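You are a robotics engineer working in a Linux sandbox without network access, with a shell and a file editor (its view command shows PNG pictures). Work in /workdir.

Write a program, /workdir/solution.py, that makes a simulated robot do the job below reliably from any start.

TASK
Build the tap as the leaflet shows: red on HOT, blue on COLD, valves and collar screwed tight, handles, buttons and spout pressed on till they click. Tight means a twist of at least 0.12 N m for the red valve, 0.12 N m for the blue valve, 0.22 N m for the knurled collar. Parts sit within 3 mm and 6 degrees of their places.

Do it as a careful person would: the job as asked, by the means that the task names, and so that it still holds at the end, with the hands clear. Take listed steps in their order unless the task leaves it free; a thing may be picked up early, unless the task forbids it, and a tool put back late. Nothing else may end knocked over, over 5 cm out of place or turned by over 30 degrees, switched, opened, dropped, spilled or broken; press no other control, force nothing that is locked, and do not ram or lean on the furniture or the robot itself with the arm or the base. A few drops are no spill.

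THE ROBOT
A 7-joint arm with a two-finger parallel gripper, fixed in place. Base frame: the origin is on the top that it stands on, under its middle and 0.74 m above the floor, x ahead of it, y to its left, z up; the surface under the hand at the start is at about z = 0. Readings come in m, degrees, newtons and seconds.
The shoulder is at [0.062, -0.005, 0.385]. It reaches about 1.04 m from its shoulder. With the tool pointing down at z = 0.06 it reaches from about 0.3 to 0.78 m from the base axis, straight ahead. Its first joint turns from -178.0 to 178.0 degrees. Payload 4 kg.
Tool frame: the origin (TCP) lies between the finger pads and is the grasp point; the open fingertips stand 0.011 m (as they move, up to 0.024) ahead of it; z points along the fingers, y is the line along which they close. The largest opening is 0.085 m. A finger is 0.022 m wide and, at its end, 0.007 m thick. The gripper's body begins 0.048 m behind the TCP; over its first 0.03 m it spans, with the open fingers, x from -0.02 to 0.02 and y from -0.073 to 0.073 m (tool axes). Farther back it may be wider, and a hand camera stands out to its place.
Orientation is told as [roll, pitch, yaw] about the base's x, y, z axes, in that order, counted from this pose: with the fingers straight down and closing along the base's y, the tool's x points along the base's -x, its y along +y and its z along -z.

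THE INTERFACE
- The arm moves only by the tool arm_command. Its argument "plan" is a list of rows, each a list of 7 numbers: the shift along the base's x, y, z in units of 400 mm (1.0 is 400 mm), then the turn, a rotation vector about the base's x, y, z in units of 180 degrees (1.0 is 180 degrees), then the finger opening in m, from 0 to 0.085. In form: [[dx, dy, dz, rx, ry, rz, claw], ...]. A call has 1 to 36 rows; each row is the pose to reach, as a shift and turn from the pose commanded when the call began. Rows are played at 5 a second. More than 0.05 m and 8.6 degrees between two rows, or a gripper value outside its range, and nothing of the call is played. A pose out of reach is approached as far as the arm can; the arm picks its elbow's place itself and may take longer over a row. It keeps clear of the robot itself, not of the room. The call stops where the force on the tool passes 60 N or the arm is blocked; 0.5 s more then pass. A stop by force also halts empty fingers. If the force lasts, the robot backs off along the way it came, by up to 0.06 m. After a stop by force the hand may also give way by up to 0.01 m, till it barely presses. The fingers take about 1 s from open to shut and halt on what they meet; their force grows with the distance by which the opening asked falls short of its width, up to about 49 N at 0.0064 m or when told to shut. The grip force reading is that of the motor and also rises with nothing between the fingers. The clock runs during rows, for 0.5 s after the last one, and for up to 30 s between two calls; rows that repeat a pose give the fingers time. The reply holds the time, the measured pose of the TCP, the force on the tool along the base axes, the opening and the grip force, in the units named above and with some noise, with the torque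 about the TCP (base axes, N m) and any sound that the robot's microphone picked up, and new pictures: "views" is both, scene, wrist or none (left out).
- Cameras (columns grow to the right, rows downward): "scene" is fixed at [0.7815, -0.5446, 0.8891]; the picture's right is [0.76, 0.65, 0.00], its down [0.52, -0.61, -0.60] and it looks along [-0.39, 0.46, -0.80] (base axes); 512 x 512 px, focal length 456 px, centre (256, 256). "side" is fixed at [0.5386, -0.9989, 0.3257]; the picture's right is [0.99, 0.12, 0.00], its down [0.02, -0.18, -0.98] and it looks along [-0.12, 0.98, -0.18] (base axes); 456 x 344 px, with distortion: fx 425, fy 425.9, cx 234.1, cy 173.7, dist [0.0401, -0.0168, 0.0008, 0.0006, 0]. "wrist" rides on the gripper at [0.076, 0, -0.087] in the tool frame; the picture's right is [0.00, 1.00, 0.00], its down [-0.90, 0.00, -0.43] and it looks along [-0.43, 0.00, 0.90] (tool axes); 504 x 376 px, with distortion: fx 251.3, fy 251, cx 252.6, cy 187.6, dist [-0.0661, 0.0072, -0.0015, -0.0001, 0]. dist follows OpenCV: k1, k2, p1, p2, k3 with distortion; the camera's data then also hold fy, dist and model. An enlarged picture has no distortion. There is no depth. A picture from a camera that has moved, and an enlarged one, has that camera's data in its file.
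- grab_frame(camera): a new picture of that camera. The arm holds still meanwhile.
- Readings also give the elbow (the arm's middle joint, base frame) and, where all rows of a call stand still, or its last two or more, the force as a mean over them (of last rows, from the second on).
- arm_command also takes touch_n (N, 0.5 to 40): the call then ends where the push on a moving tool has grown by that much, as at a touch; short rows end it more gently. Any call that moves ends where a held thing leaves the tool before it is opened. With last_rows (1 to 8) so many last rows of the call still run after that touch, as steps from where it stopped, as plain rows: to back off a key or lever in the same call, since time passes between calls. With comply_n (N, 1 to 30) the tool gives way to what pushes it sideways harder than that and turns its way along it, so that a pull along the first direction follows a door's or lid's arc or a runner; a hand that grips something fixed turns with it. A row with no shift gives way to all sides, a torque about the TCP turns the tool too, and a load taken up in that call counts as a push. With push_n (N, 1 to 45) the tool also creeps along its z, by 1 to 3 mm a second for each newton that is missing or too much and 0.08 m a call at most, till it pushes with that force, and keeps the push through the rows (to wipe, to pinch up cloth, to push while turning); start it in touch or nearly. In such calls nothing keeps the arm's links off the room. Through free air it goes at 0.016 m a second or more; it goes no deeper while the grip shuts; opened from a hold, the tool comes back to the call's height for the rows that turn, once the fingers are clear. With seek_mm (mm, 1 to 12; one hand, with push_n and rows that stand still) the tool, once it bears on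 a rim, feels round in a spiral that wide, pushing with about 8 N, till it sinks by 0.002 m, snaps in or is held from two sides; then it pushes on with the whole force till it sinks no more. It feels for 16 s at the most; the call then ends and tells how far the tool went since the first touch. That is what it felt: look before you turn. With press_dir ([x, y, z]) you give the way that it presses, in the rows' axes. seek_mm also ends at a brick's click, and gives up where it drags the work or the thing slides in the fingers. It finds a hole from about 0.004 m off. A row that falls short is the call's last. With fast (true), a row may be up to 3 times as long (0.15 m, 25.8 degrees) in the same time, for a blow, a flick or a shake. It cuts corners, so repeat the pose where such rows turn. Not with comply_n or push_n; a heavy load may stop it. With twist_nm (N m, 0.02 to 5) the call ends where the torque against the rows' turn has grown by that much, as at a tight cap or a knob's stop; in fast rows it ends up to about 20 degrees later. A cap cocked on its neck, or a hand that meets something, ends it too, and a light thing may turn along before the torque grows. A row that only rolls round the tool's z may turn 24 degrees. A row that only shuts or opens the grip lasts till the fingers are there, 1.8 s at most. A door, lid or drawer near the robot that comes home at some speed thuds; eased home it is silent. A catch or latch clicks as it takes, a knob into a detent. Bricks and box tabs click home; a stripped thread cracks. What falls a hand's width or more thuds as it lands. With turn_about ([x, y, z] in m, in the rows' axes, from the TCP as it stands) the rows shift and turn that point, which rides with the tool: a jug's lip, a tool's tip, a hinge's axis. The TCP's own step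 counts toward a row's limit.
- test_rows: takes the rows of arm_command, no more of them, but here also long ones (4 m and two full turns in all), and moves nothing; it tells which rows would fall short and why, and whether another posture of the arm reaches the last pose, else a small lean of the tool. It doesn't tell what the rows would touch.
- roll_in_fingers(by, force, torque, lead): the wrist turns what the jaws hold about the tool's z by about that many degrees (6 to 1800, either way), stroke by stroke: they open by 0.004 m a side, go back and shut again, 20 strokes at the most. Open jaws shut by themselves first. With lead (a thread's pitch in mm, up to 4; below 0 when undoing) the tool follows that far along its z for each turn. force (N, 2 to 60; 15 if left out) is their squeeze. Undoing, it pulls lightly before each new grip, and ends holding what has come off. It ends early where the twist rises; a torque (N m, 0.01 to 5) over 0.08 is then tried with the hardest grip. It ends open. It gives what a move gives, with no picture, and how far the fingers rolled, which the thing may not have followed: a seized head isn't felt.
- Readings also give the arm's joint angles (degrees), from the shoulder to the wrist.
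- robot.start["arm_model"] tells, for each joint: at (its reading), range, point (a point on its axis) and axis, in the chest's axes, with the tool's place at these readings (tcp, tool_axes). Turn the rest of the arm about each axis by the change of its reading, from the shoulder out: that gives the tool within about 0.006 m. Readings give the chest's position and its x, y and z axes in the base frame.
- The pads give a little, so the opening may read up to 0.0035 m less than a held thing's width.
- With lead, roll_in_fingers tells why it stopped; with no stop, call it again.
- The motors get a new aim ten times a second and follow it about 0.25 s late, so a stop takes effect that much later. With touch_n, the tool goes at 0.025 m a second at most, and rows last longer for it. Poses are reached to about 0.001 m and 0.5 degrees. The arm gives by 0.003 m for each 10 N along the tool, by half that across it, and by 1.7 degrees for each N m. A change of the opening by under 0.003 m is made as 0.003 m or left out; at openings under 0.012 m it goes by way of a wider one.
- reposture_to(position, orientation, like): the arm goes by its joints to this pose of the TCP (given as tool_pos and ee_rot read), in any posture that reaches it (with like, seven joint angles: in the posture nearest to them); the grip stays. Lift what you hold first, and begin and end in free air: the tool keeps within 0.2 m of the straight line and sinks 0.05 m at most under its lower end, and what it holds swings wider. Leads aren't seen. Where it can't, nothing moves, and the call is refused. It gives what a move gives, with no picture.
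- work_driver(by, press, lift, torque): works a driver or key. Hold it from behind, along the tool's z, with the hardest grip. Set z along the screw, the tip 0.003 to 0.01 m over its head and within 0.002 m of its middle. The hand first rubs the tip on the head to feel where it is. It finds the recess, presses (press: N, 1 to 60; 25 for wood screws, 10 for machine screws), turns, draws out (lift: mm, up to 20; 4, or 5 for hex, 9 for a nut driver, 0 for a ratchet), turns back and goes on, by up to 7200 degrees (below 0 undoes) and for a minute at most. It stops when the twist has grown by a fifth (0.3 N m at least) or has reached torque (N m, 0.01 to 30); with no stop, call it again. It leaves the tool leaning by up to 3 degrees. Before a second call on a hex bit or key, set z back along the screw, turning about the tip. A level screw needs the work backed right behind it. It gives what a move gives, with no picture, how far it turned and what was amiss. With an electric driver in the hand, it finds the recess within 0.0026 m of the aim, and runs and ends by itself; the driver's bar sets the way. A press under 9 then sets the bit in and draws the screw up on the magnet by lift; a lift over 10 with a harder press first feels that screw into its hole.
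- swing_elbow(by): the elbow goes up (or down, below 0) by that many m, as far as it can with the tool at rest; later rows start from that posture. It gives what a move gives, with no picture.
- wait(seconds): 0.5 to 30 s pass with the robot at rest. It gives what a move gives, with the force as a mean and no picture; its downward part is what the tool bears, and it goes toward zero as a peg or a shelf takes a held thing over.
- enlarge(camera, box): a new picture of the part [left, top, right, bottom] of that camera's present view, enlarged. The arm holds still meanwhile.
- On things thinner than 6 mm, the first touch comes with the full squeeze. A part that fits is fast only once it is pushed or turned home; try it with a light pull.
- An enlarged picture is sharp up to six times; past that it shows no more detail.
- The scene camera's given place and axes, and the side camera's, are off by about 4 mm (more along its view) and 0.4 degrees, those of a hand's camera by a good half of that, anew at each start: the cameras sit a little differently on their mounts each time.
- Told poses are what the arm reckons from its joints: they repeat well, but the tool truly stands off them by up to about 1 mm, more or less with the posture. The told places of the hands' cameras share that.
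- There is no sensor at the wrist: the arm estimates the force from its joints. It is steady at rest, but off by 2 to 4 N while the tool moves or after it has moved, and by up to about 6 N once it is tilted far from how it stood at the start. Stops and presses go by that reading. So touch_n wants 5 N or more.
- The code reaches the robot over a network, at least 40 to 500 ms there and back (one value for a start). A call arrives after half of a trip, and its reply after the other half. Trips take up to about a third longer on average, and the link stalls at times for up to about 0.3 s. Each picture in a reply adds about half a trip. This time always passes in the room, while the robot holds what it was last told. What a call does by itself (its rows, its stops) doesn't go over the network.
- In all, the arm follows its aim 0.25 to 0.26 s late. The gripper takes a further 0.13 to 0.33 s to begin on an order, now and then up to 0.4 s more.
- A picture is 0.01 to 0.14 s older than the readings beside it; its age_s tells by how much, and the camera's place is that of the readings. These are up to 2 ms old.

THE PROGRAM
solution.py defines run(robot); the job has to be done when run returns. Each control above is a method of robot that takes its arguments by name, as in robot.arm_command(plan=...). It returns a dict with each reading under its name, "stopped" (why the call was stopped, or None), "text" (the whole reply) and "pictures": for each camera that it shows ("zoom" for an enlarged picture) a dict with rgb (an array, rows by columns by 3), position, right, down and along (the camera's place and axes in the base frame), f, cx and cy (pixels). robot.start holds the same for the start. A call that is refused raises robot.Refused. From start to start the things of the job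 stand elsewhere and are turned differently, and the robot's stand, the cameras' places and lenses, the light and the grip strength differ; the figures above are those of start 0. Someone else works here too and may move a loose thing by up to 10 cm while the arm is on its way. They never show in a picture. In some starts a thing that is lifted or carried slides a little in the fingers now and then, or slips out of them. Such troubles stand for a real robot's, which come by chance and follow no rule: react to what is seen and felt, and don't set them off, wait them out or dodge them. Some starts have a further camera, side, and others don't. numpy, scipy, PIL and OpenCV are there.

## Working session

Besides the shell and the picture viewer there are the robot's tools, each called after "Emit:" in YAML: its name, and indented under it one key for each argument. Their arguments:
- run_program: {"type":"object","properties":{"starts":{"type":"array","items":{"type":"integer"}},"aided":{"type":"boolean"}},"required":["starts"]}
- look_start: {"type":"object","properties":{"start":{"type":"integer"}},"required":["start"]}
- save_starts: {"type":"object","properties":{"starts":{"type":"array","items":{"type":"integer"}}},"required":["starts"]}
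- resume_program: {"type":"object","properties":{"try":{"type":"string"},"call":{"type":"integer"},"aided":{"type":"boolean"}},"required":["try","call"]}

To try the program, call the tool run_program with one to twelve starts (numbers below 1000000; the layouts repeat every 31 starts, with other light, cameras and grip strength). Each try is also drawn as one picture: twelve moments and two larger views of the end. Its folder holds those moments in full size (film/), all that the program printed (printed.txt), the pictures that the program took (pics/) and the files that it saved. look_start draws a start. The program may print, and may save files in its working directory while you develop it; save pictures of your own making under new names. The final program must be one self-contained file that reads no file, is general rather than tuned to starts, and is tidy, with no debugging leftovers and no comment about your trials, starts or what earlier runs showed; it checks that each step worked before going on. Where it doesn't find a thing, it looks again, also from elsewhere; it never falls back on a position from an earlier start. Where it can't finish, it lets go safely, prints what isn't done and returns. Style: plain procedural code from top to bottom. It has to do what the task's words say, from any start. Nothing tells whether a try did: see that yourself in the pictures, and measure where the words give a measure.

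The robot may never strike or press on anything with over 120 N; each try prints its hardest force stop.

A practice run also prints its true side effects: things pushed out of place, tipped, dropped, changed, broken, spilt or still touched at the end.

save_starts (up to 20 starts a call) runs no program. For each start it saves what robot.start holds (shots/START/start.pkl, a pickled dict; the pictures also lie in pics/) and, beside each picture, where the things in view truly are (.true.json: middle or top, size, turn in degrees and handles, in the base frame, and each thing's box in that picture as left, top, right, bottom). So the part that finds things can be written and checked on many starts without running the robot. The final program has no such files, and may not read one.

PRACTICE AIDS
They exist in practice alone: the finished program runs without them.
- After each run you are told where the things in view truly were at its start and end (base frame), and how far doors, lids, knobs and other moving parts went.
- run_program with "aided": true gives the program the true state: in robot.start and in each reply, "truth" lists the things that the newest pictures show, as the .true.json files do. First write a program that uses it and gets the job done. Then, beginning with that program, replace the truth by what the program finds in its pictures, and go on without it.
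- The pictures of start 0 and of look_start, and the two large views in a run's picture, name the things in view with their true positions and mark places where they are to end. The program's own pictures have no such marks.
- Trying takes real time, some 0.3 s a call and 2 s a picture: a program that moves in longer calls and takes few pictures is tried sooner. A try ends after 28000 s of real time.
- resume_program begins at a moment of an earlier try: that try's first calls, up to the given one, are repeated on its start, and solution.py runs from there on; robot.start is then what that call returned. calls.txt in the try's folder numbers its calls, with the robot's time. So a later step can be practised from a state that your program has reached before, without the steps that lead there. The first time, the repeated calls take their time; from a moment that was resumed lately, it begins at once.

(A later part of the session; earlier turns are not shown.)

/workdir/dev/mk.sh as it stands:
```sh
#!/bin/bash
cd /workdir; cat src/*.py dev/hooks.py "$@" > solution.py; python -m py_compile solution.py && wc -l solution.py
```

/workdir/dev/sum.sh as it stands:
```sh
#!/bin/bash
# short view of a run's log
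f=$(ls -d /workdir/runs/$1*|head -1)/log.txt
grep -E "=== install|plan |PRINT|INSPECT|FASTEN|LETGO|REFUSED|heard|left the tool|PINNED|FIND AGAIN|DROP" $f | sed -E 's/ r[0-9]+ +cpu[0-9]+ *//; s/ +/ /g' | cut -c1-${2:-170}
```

View /workdir/runs/046_start25/film.png

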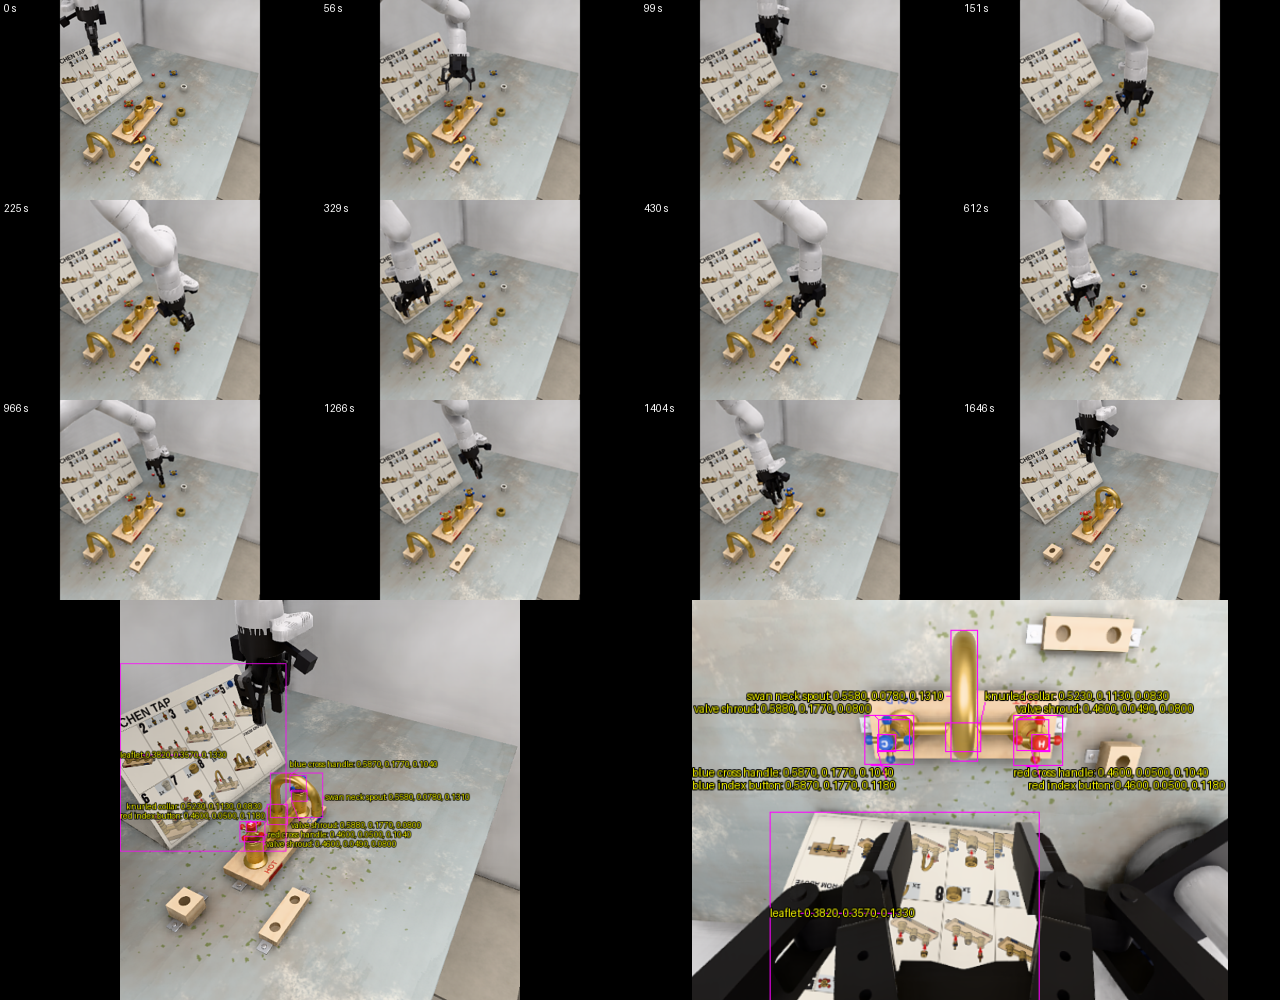

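View /workdir/runs/046_start23/film.png

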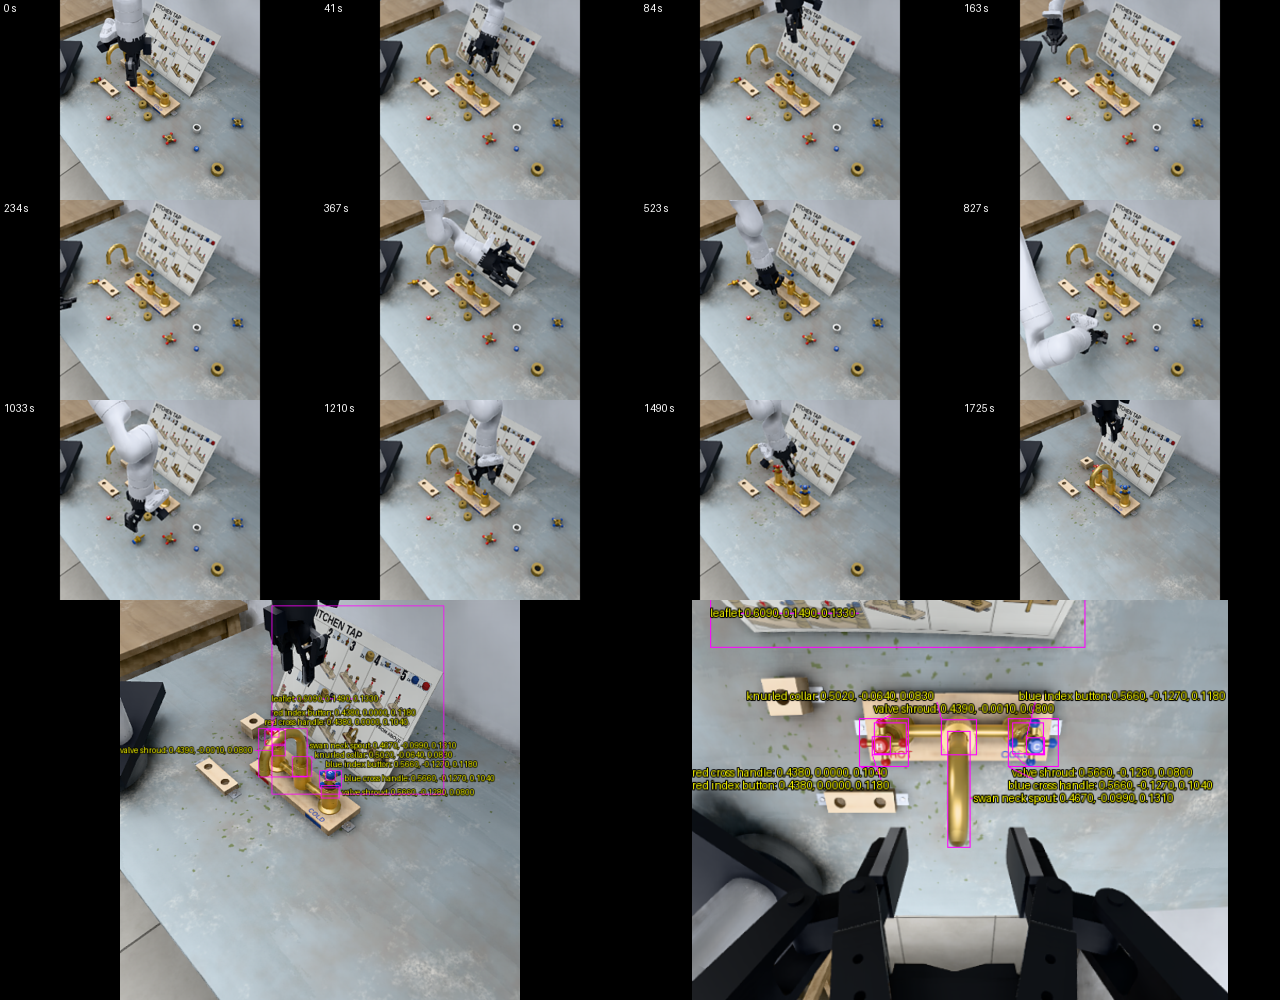

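```bash
cd /workdir && ls runs/046_start23 && head -c 1500 runs/046_start23/calls.txt; echo; grep -n "roll_in" runs/046_start23/calls.txt | cut -c1-200; ls runs/046_start23/pics | wc -l
```

```text
calls.txt
film
film.png
pics
printed.txt
solution.py
1 0.6 s enlarge
2 3.7 s enlarge
3 4.3 s enlarge
4 4.8 s enlarge
5 6.0 s enlarge
6 9.2 s reposture_to
7 10.1 s arm_command
8 10.4 s enlarge
9 10.8 s enlarge
10 11.2 s enlarge
11 11.6 s enlarge
12 18.8 s reposture_to
13 19.7 s arm_command
14 20.0 s enlarge
15 20.4 s enlarge
16 20.8 s enlarge
17 28.0 s reposture_to
18 28.9 s arm_command
19 29.2 s enlarge
20 29.6 s enlarge
21 29.9 s enlarge
22 35.7 s reposture_to
23 36.6 s arm_command
24 36.8 s enlarge
25 37.2 s enlarge
26 37.6 s enlarge
27 39.4 s enlarge
28 39.8 s enlarge
29 40.7 s enlarge
30 41.3 s enlarge
31 44.6 s enlarge
32 46.1 s enlarge
33 46.8 s enlarge
34 47.6 s enlarge
35 48.4 s enlarge
36 49.1 s enlarge
37 49.7 s enlarge
38 50.5 s enlarge
39 51.0 s enlarge
40 51.8 s enlarge
41 52.6 s enlarge
42 53.1 s enlarge
43 53.9 s enlarge
44 57.0 s reposture_to
45 57.9 s arm_command
46 58.2 s enlarge
47 58.6 s enlarge
48 59.1 s enlarge
49 62.5 s reposture_to
50 63.4 s arm_command
51 63.7 s enlarge
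52 67.7 s reposture_to
53 68.8 s arm_command
54 69.0 s enlarge
55 69.5 s enlarge
56 70.0 s enlarge
57 72.7 s reposture_to
58 73.6 s arm_command
59 73.8 s enlarge
60 74.5 s enlarge
61 78.5 s reposture_to
62 79.4 s arm_command
63 79.6 s enlarge
64 80.0 s enlarge
65 80.6 s enlarge
66 84.3 s reposture_to
67 87.2 s reposture_to
68 88.1 s arm_command
69 88.4 s enlarge
70 90.0 s arm_command
71 90.2 s enlarge
72 91.0 s enlarge
73 95.0 s reposture_to
74 98.3 s reposture_to
75 101.7 s reposture_to
76 102.7 s arm_command
77 102.9 s enlarge
78 118.0
338:338 920.9 s roll_in_fingers
339:339 964.0 s roll_in_fingers
340:340 976.8 s roll_in_fingers
401:401 1148.7 s roll_in_fingers
402:402 1193.2 s roll_in_fingers
403:403 1206.0 s roll_in_fingers
631:631 1620.0 s roll_in_fingers
632:632 1664.7 s roll_in_fingers
633:633 1678.1 s roll_in_fingers
306
```

```bash
cd /workdir && cp solution.py old/final_046.py && dev/mk.sh
```

```text
2008 solution.py
```

Emit:
run_program:
  starts: [23,54,25,85]

```text
start 23: the program ran to its end; ended at 1488 s after 590 calls; force stops 0; side effects: none; picture: runs/047_start23/film.png
truly, at the start (base frame, m): valve shroud middle [0.495, -0.198, 0.01], turned -35.0 degrees; valve shroud middle [0.466, -0.131, 0.01], turned 134.0 degrees; white spout liner middle [0.699, -0.261, 0.016], turned 96.0 degrees; red valve middle [0.222, 0.013, 0.013], turned -74.0 degrees; red cross handle middle [0.588, -0.308, 0.011], turned 70.0 degrees; red index button middle [0.327, -0.212, 0.008], turned -118.0 degrees; blue valve middle [0.483, 0.084, 0.012], turned -138.0 degrees; blue cross handle middle [0.874, -0.219, 0.011], turned -139.0 degrees; blue index button middle [0.693, -0.347, 0.008], turned 107.0 degrees; knurled collar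 middle [0.762, -0.431, 0.012], turned 11.0 degrees; swan neck spout middle [0.323, 0.111, 0.081], turned -45.0 degrees
truly, at the end (base frame, m): valve shroud middle [0.439, 0.0, 0.08], turned -31.0 degrees; valve shroud middle [0.565, -0.128, 0.08], turned 128.0 degrees; white spout liner middle [0.502, -0.064, 0.076], turned 53.0 degrees; red valve middle [0.438, 0.0, 0.078], turned -60.0 degrees; red cross handle middle [0.438, 0.0, 0.104], turned 135.0 degrees; red index button middle [0.438, 0.0, 0.118], turned -46.0 degrees; blue valve middle [0.566, -0.127, 0.078], turned -179.0 degrees; blue cross handle middle [0.566, -0.127, 0.104], turned 135.0 degrees; blue index button middle [0.566, -0.127, 0.118], turned -44.0 degrees; knurled collar middle [0.502, -0.064, 0.083], turned 94.0 degrees; swan neck spout middle [0.466, -0.099, 0.131], turned -45.0 degrees; leaflet middle [0.609, 0.149, 0.133], turned -47.0 degrees
The tap is built.
real 1245

start 54: the program ran to its end; ended at 2087 s after 751 calls; force stops 0; side effects: none; picture: runs/047_start54/film.png
truly, at the start (base frame, m): valve shroud middle [0.495, -0.198, 0.01], turned -35.0 degrees; valve shroud middle [0.466, -0.131, 0.01], turned 134.0 degrees; white spout liner middle [0.699, -0.261, 0.016], turned 96.0 degrees; red valve middle [0.222, 0.013, 0.013], turned -74.0 degrees; red cross handle middle [0.588, -0.308, 0.011], turned 70.0 degrees; red index button middle [0.327, -0.212, 0.008], turned -118.0 degrees; blue valve middle [0.483, 0.084, 0.012], turned -138.0 degrees; blue cross handle middle [0.874, -0.219, 0.011], turned -139.0 degrees; blue index button middle [0.693, -0.347, 0.008], turned 107.0 degrees; knurled collar middle [0.762, -0.431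, 0.012], turned 11.0 degrees; swan neck spout middle [0.323, 0.111, 0.081], turned -45.0 degrees; leaflet middle [0.609, 0.149, 0.133], turned -47.0 degrees
truly, at the end (base frame, m): valve shroud middle [0.439, 0.0, 0.08], turned -6.0 degrees; valve shroud middle [0.566, -0.128, 0.08], turned 104.0 degrees; white spout liner middle [0.503, -0.064, 0.075], turned 157.0 degrees; red valve middle [0.438, 0.0, 0.078], turned 91.0 degrees; red cross handle middle [0.438, 0.0, 0.104], turned 135.0 degrees; red index button middle [0.438, 0.0, 0.118], turned -47.0 degrees; blue cross handle middle [0.566, -0.127, 0.104], turned 135.0 degrees; blue index button middle [0.566, -0.127, 0.118], turned -44.0 degrees; knurled collar middle [0.502, -0.064, 0.083], turned 62.0 degrees; swan neck spout middle [0.467, -0.099, 0.131], turned -45.0 degrees; leaflet middle [0.609, 0.149, 0.133], turned -47.0 degrees
blue valve on COLD: it cannot be made out between the fingers
shroud on COLD: the fingers did not close on it
shroud on COLD: it is not where it was
The tap is built.
real 1705

start 25: the program ran to its end; ended at 1076 s after 410 calls; force stops 0; side effects: none; picture: runs/047_start25/film.png
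truly, at the start (base frame, m): valve shroud middle [0.7, 0.343, 0.01], turned -176.0 degrees; valve shroud middle [0.669, 0.053, 0.01], turned -53.0 degrees; white spout liner middle [0.801, 0.271, 0.016], turned 108.0 degrees; red valve middle [0.497, -0.012, 0.012], turned -70.0 degrees; red cross handle middle [0.492, 0.231, 0.011], turned -142.0 degrees; red index button middle [0.679, 0.459, 0.008], turned -66.0 degrees; blue valve middle [0.535, -0.124, 0.012], turned 28.0 degrees; blue cross handle middle [0.8, 0.44, 0.011], turned 33.0 degrees; blue index button middle [0.681, 0.246, 0.008], turned -61.0 degrees; knurled collar middle [0.721, 0.101, 0.012], turned -167.0 degrees; swan neck spout middle [0.349, -0.066, 0.081], turned 45.0 degrees; leaflet middle [0.382, 0.357, 0.133], turned 39.0 degrees
truly, at the end (base frame, m): valve shroud middle [0.587, 0.177, 0.08], turned 148.0 degrees; valve shroud middle [0.46, 0.049, 0.08], turned -23.0 degrees; white spout liner middle [0.524, 0.114, 0.076], turned 138.0 degrees; red valve middle [0.46, 0.05, 0.078], turned -15.0 degrees; red cross handle middle [0.46, 0.05, 0.104], turned -135.0 degrees; red index button middle [0.46, 0.05, 0.118], turned -136.0 degrees; blue valve middle [0.587, 0.177, 0.078], turned 2.0 degrees; blue cross handle middle [0.587, 0.177, 0.104], turned -45.0 degrees; blue index button middle [0.587, 0.177, 0.118], turned 43.0 degrees; knurled collar middle [0.523, 0.113, 0.083], turned 154.0 degrees; swan neck spout middle [0.559, 0.078, 0.131], turned 45.0 degrees; leaflet middle [0.382, 0.357, 0.133], turned 39.0 degrees
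red button on HOT: the fingers met something on the way down
The tap is built.
real 915

start 85: the program ran to its end; ended at 1295 s after 532 calls; force stops 0; side effects: none; picture: runs/047_start85/film.png
truly, at the start (base frame, m): valve shroud middle [0.495, -0.198, 0.01], turned -35.0 degrees; valve shroud middle [0.466, -0.131, 0.01], turned 134.0 degrees; white spout liner middle [0.699, -0.261, 0.016], turned 96.0 degrees; red valve middle [0.222, 0.013, 0.013], turned -74.0 degrees; red cross handle middle [0.588, -0.308, 0.011], turned 70.0 degrees; red index button middle [0.327, -0.212, 0.008], turned -118.0 degrees; blue valve middle [0.483, 0.084, 0.012], turned -138.0 degrees; blue cross handle middle [0.874, -0.219, 0.011], turned -139.0 degrees; blue index button middle [0.693, -0.347, 0.008], turned 107.0 degrees; knurled collar middle [0.762, -0.431, 0.012], turned 11.0 degrees; swan neck spout middle [0.323, 0.111, 0.081], turned -45.0 degrees
truly, at the end (base frame, m): valve shroud middle [0.439, 0.0, 0.08], turned -11.0 degrees; valve shroud middle [0.565, -0.128, 0.08], turned 142.0 degrees; white spout liner middle [0.502, -0.064, 0.076], turned 167.0 degrees; red valve middle [0.438, 0.0, 0.078], turned 75.0 degrees; red cross handle middle [0.438, 0.0, 0.104], turned 135.0 degrees; red index button middle [0.438, 0.0, 0.118], turned -48.0 degrees; blue valve middle [0.566, -0.127, 0.078], turned -179.0 degrees; blue cross handle middle [0.566, -0.127, 0.104], turned 135.0 degrees; blue index button middle [0.566, -0.127, 0.118], turned -43.0 degrees; knurled collar middle [0.502, -0.064, 0.083], turned -21.0 degrees; swan neck spout middle [0.466, -0.098, 0.131], turned -46.0 degrees; leaflet middle [0.609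, 0.149, 0.133], turned -47.0 degrees
The tap is built.
real 1113
```

```bash
cd /workdir && cp old/final_046.py solution.py; for r in 047_start23 047_start54 047_start85; do echo "#### $r"; dev/sum.sh $r 190 | head -42; done; grep -n -B6 -A3 "met something" runs/047_start25/log.txt | sed -E 's/ r[0-9]+ +cpu[0-9]+ *//; s/ +/ /g' | cut -c1-260
```

```text
#### 047_start23
[ 85 c69 ] === install red valve on HOT
[ 86 c70 ] FIND AGAIN red valve on HOT
[ 130 c85 ] PINNED red valve on HOT (array([-251.9, -144.3, 11.6]), '(-237.6 -121.7 19.9 | yaw -51.4 tilt 107.3)') 
[ 130 c85 ] plan red valve on HOT NO GRIP
[ 219 c112] PINNED red valve on HOT None 
[ 230 c113] FIND AGAIN red valve on HOT
[ 243 c122] PINNED red valve on HOT (array([-251.3, -158. , 11.7]), '(-238.5 -133.1 12.0 | yaw -27.2 tilt 90.6)') 
[ 243 c122] plan red valve on HOT NO GRIP
[ 320 c149] PINNED red valve on HOT None 
[ 329 c150] FIND AGAIN red valve on HOT
[ 359 c163] PINNED red valve on HOT (array([-247.3, -160.4, 11.6]), '(-240.5 -133.2 11.3 | yaw -14.0 tilt 89.4)') 
[ 359 c163] plan red valve on HOT NO GRIP
[ 434 c188] PINNED red valve on HOT None 
[ 444 c189] FIND AGAIN red valve on HOT
[ 473 c202] PINNED red valve on HOT (array([-242.1, -163.8, 12.3]), '(-240.0 -136.3 7.6 | yaw -4.3 tilt 80.3)') 
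[ 473 c202] plan red valve on HOT tool (-243.6 -180.0 36.2 | yaw -94.7 tilt 30.0) camup 0.50 width 0.0078 open 0.0238 J [ 18. 47. 0. 140. -150. -24. -8.] detour
[ 535 c221] LETGO red valve on HOT (152.2 -173.1 7.1 | yaw -4.3 tilt 80.4)
[ 559 c232] PINNED red valve on HOT (array([ 150.3, -200.5, 13. ]), '(152.6 -172.9 9.2 | yaw -4.7 tilt 82.3)') 
[ 559 c232] plan red valve on HOT tool (149.2 -213.3 29.3 | yaw 85.5 tilt 30.0) camup 0.50 width 0.0277 open 0.0437 J [-57. 55. 0. 95. -46. 44. 135.] 
[ 599 c250] LETGO red valve on HOT (-90.2 -0.2 54.9 | yaw 45.0 tilt 0.2)
[ 609 c257] INSPECT red valve on HOT (-90.0 0.1 55.3 | yaw 44.3 tilt 0.4)
[ 723 c264] FASTEN red valve on HOT True (-90.0 0.1 51.8 | yaw 44.3 tilt 0.4)
[ 725 c267] INSPECT red valve on HOT (-89.5 -0.0 51.8 | yaw 44.6 tilt 0.5)
[ 725 c267] === install blue valve on COLD
[ 725 c267] plan blue valve on COLD tool (-123.5 91.2 25.4 | yaw -3.0 tilt 0.5) camup 0.00 width 0.0277 open 0.0377 J [ 12. 46. 0. 111. -1. 23. -59.] detour
[ 767 c283] LETGO blue valve on COLD (148.8 -228.2 12.2 | yaw 177.3 tilt 90.2)
[ 786 c292] PINNED blue valve on COLD (array([ 150.6, -199.8, 12.2]), '(149.3 -227.7 12.3 | yaw 177.3 tilt 90.2)') 
[ 786 c292] plan blue valve on COLD tool (151.2 -186.9 27.8 | yaw 87.2 tilt 30.0) camup -0.50 width 0.0277 open 0.0437 J [-21. 60. 0. 80. 32. 58. 41.] 
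[ 823 c309] LETGO blue valve on COLD (88.9 -0.4 53.3 | yaw -134.9 tilt 0.2)
[ 835 c318] INSPECT blue valve on COLD (89.7 0.2 55.8 | yaw -134.7 tilt 0.4)
[ 950 c325] FASTEN blue valve on COLD True (89.7 0.2 52.5 | yaw -134.7 tilt 0.4)
[ 952 c328] INSPECT blue valve on COLD (90.2 -0.1 50.9 | yaw -134.3 tilt 0.4)
[ 952 c328] === install shroud on HOT
[ 952 c328] plan shroud on HOT tool (94.0 -99.2 27.0 | yaw 5.2 tilt 15.1) camup -0.26 width 0.037 open 0.053 J [-27. 57. 0. 82. -5. 56. -9.] 
[ 978 c344] LETGO shroud on HOT (-90.3 -0.1 69.0 | yaw 59.8 tilt 0.2)
[ 983 c348] INSPECT shroud on HOT (-89.6 -0.0 69.4 | yaw 58.6 tilt 0.1)
[ 983 c348] FASTEN shroud on HOT True (-89.6 -0.0 69.4 | yaw 58.6 tilt 0.1)
[ 984 c350] INSPECT shroud on HOT (-89.6 -0.0 69.3 | yaw 58.3 tilt 0.1)
[ 984 c350] === install shroud on COLD
[ 984 c350] plan shroud on COLD tool (22.1 -76.7 27.1 | yaw -90.1 tilt 15.0) camup -0.26 width 0.037 open 0.053 J [-29. 45. 0. 117. -47. 20. -61.] 
[1009 c365] LETGO shroud on COLD (90.5 0.2 69.3 | yaw 45.2 tilt 0.1)
[1015 c371] INSPECT shroud on COLD (90.3 -0.7 69.8 | yaw 46.3 tilt 0.1)
#### 047_start54
[ 104 c71 ] === install red valve on HOT
[ 106 c72 ] FIND AGAIN red valve on HOT
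[ 128 c82 ] PINNED red valve on HOT (array([-252.7, -144.2, 11.7]), '(-238.4 -121.6 20.1 | yaw -29.1 tilt 107.4)') 
[ 128 c82 ] plan red valve on HOT NO GRIP
[ 219 c109] PINNED red valve on HOT None 
[ 229 c110] FIND AGAIN red valve on HOT
[ 244 c119] PINNED red valve on HOT (array([-249.8, -158.1, 11.6]), '(-238.5 -132.5 12.3 | yaw -23.8 tilt 91.5)') 
[ 244 c119] plan red valve on HOT NO GRIP
[ 327 c146] PINNED red valve on HOT None 
[ 338 c147] FIND AGAIN red valve on HOT
[ 370 c160] PINNED red valve on HOT (array([-247.7, -159.7, 10.3]), '(-239.1 -133.1 10.0 | yaw -18.0 tilt 89.4)') 
[ 370 c160] plan red valve on HOT NO GRIP
[ 405 c174] PINNED red valve on HOT None 
[ 416 c175] FIND AGAIN red valve on HOT
[ 452 c187] PINNED red valve on HOT (array([-247. , -159.2, 10.4]), '(-239.2 -132.3 10.8 | yaw -16.1 tilt 90.7)') 
[ 452 c187] plan red valve on HOT NO GRIP
[ 536 c215] PINNED red valve on HOT (array([-248.3, -157.3, 10.6]), '(-242.0 -130.1 11.1 | yaw -13.1 tilt 91.0)') 
[ 536 c215] plan red valve on HOT NO GRIP
[ 617 c240] PINNED red valve on HOT None 
[ 627 c241] FIND AGAIN red valve on HOT
[ 663 c254] PINNED red valve on HOT (array([-240.2, -161.7, 10. ]), '(-239.8 -133.7 10.0 | yaw -1.0 tilt 90.0)') 
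[ 663 c254] plan red valve on HOT NO GRIP
[ 754 c281] PINNED red valve on HOT None 
[ 765 c282] FIND AGAIN red valve on HOT
[ 779 c290] PINNED red valve on HOT (array([-238. , -164.9, 11.9]), '(-245.4 -138.1 8.2 | yaw 15.4 tilt 82.4)') 
[ 779 c290] plan red valve on HOT NO GRIP
[ 877 c317] PINNED red valve on HOT None 
[ 887 c318] FIND AGAIN red valve on HOT
[ 903 c328] PINNED red valve on HOT (array([-232.2, -166.7, 11.6]), '(-242.0 -140.7 8.1 | yaw 20.6 tilt 82.9)') 
[ 903 c328] plan red valve on HOT NO GRIP
[ 964 c349] PINNED red valve on HOT (array([-218.1, -198.7, 11.9]), '(-228.3 -172.6 12.1 | yaw 21.3 tilt 90.5)') 
[ 964 c349] plan red valve on HOT tool (-214.8 -197.5 28.9 | yaw 21.6 tilt 30.0) camup -0.50 width 0.056 open 0.066 J [-22. 48. 0. 132. -3. 30. 1.] detour
[1019 c365] LETGO red valve on HOT (176.1 -189.5 11.9 | yaw -68.6 tilt 90.5)
[1038 c374] PINNED red valve on HOT (array([ 149.5, -200.4, 11.9]), '(175.5 -190.0 12.0 | yaw -68.2 tilt 90.2)') 
[1038 c374] plan red valve on HOT tool (137.6 -205.2 27.5 | yaw 21.9 tilt 30.0) camup 0.50 width 0.0277 open 0.0437 J [-44. 49. 0. 125. 26. -24. -5.] 
[1087 c393] LETGO red valve on HOT (-89.8 -0.3 54.3 | yaw -165.0 tilt 0.2)
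[1102 c402] INSPECT red valve on HOT (-89.7 -0.4 55.9 | yaw -164.4 tilt 0.4)
[1227 c409] FASTEN red valve on HOT True (-89.7 -0.4 52.0 | yaw -164.4 tilt 0.4)
[1230 c412] INSPECT red valve on HOT (-89.8 0.1 51.0 | yaw -164.5 tilt 0.3)
[1230 c412] === install blue valve on COLD
[1230 c412] plan blue valve on COLD tool (-123.1 91.0 25.9 | yaw -2.9 tilt 0.6) camup 0.00 width 0.0277 open 0.0377 J [ 12. 46. 0. 111. -1. 23. -59.] detour
[1275 c428] LETGO blue valve on COLD (148.3 -227.7 11.7 | yaw 177.1 tilt 89.9)
#### 047_start85
[ 83 c70 ] === install red valve on HOT
[ 85 c71 ] FIND AGAIN red valve on HOT
[ 128 c87 ] PINNED red valve on HOT (array([-252.7, -141.9, 10.2]), '(-238.3 -119.4 18.5 | yaw -51.5 tilt 107.2)') 
[ 128 c87 ] plan red valve on HOT NO GRIP
[ 216 c113] PINNED red valve on HOT None 
[ 226 c114] FIND AGAIN red valve on HOT
[ 238 c124] PINNED red valve on HOT (array([-252. , -151.8, 10.7]), '(-238.5 -127.5 13.6 | yaw -29.0 tilt 96.1)') 
[ 238 c124] plan red valve on HOT NO GRIP
[ 284 c144] PINNED red valve on HOT (array([-253.5, -198.7, 10.3]), '(-240.0 -174.2 10.4 | yaw -28.9 tilt 90.3)') 
[ 284 c144] plan red valve on HOT tool (-251.9 -196.3 30.4 | yaw 61.5 tilt 30.0) camup -0.50 width 0.0277 open 0.0437 J [ 3. 48. 0. 139. 16. 23. -2.] detour
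[ 341 c162] LETGO red valve on HOT (135.6 -175.9 12.7 | yaw 31.2 tilt 90.4)
[ 357 c171] PINNED red valve on HOT (array([ 150.2, -200.6, 12.3]), '(135.5 -176.7 12.3 | yaw 31.6 tilt 90.0)') 
[ 357 c171] plan red valve on HOT tool (156.9 -211.6 27.9 | yaw 121.6 tilt 30.0) camup 0.50 width 0.0277 open 0.0437 J [-52. 64. 0. 70. -25. 68. 143.] 
[ 398 c190] LETGO red valve on HOT (-91.3 1.1 54.2 | yaw -179.8 tilt 0.2)
[ 414 c198] INSPECT red valve on HOT (-90.0 0.0 54.4 | yaw 179.9 tilt 0.3)
[ 546 c205] FASTEN red valve on HOT True (-90.0 0.0 51.2 | yaw 179.9 tilt 0.3)
[ 549 c208] INSPECT red valve on HOT (-89.9 -0.4 50.9 | yaw 179.9 tilt 0.4)
[ 549 c208] === install blue valve on COLD
[ 549 c208] plan blue valve on COLD tool (-124.4 91.4 25.0 | yaw -2.7 tilt 0.2) camup -0.00 width 0.0277 open 0.0437 J [ 12. 46. 0. 111. -0. 23. -59.] detour
[ 587 c225] LETGO blue valve on COLD (148.8 -227.7 12.3 | yaw 177.4 tilt 90.1)
[ 606 c234] PINNED blue valve on COLD (array([ 150.2, -200. , 12. ]), '(148.9 -228.0 12.2 | yaw 177.2 tilt 90.5)') 
[ 606 c234] plan blue valve on COLD tool (150.8 -187.2 27.6 | yaw 87.0 tilt 30.0) camup -0.50 width 0.0277 open 0.0437 J [-21. 60. 0. 80. 32. 58. 42.] 
[ 646 c252] LETGO blue valve on COLD (89.1 -0.8 53.3 | yaw -134.8 tilt 0.5)
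[ 655 c259] INSPECT blue valve on COLD (89.9 -0.1 54.7 | yaw -134.7 tilt 0.2)
[ 770 c266] FASTEN blue valve on COLD True (89.9 -0.1 50.7 | yaw -134.7 tilt 0.2)
[ 772 c269] INSPECT blue valve on COLD (90.1 -0.0 50.6 | yaw -134.4 tilt 0.3)
[ 772 c269] === install shroud on HOT
[ 772 c269] plan shroud on HOT tool (93.1 -98.8 26.6 | yaw -3.4 tilt 14.9) camup -0.26 width 0.037 open 0.053 J [-28. 56. 0. 82. -6. 55. -16.] 
[ 797 c285] LETGO shroud on HOT (-90.0 1.0 68.9 | yaw 59.8 tilt 0.2)
[ 802 c289] INSPECT shroud on HOT (-89.9 0.3 68.8 | yaw 59.3 tilt 0.5)
[ 802 c289] FASTEN shroud on HOT True (-89.9 0.3 68.8 | yaw 59.3 tilt 0.5)
[ 803 c291] INSPECT shroud on HOT (-89.7 0.3 69.3 | yaw 58.2 tilt 0.4)
[ 803 c291] === install shroud on COLD
[ 803 c291] plan shroud on COLD tool (21.2 -76.1 26.6 | yaw -90.7 tilt 15.0) camup -0.26 width 0.037 open 0.053 J [-29. 45. 0. 117. -48. 20. -61.] 
[ 828 c307] LETGO shroud on COLD (90.0 -0.4 68.8 | yaw 44.9 tilt 0.3)
[ 833 c311] INSPECT shroud on COLD (90.1 -0.6 69.8 | yaw 44.5 tilt 0.3)
[ 833 c311] FASTEN shroud on COLD True (90.1 -0.6 69.8 | yaw 44.5 tilt 0.3)
[ 834 c313] INSPECT shroud on COLD (90.0 -0.9 70.3 | yaw 44.4 tilt 0.6)
[ 834 c313] === install red handle on HOT
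[ 834 c313] plan red handle on HOT tool (231.3 -109.8 22.9 | yaw -65.3 tilt 0.2) camup -0.00 width 0.058 open 0.07400000000000001 J [-30. 61. 0. 68. -0. 50. -80.] 
[ 858 c329] LETGO red handle on HOT (-89.3 1.1 94.2 | yaw -179.9 tilt 0.1)
[ 862 c333] INSPECT red handle on HOT (-89.9 -0.1 94.3 | yaw -179.8 tilt 0.5)
576-[ 678 c244] like wrist red button on HOT 0.90 (353.7 135.4 -0.4 | yaw -45.0 tilt 0.2)
577-[ 678 c244] letter (-66, np.float32(0.965152))
578-[ 680 c245] . arm_c 1 (350.4 136.3 60.4 | yaw -6.0 tilt 14.9) w35.2 F [1.2 1.1 3.6] J [36 74 -1 42 0 49 3] 
579-[ 682 c246] . arm_c 6 (348.0 135.1 26.5 | yaw -6.0 tilt 14.5) w35.2 F [1.2 2.7 1.9] J [36 78 -1 41 0 47 3] {'touch_n': 12} 
580-[ 683 c247] . arm_c 1 (348.3 135.7 26.5 | yaw -6.0 tilt 14.5) w35.2 F [1.5 2.5 1.3] J [36 78 -1 41 0 47 3] 
581-[ 685 c248] . arm_c 2 (349.7 135.4 86.3 | yaw -6.0 tilt 15.0) w35.2 F [-2.4 -0.4 -0.1] J [36 72 -1 42 0 51 3] 
582:[ 685 c248] PRINT red button on HOT: the fingers met something on the way down
583-[ 685 c248] plan red button on HOT tool (350.6 136.4 30.7 | yaw -21.0 tilt 15.0) camup 0.26 width 0.019 open 0.035 J [ 38. 72. 0. 41. 4. 52. -16.] 
584-[ 687 c249] . arm_c 2 (351.2 136.2 85.5 | yaw -20.7 tilt 15.0) w35.2 F [-1. -0.5 1.3] J [ 39 72 5 41 -1 52 -14] 
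585-[ 687 c250] look [ 0.2 -1. -0.3] [ 0.18 0.29 -0.02]
```

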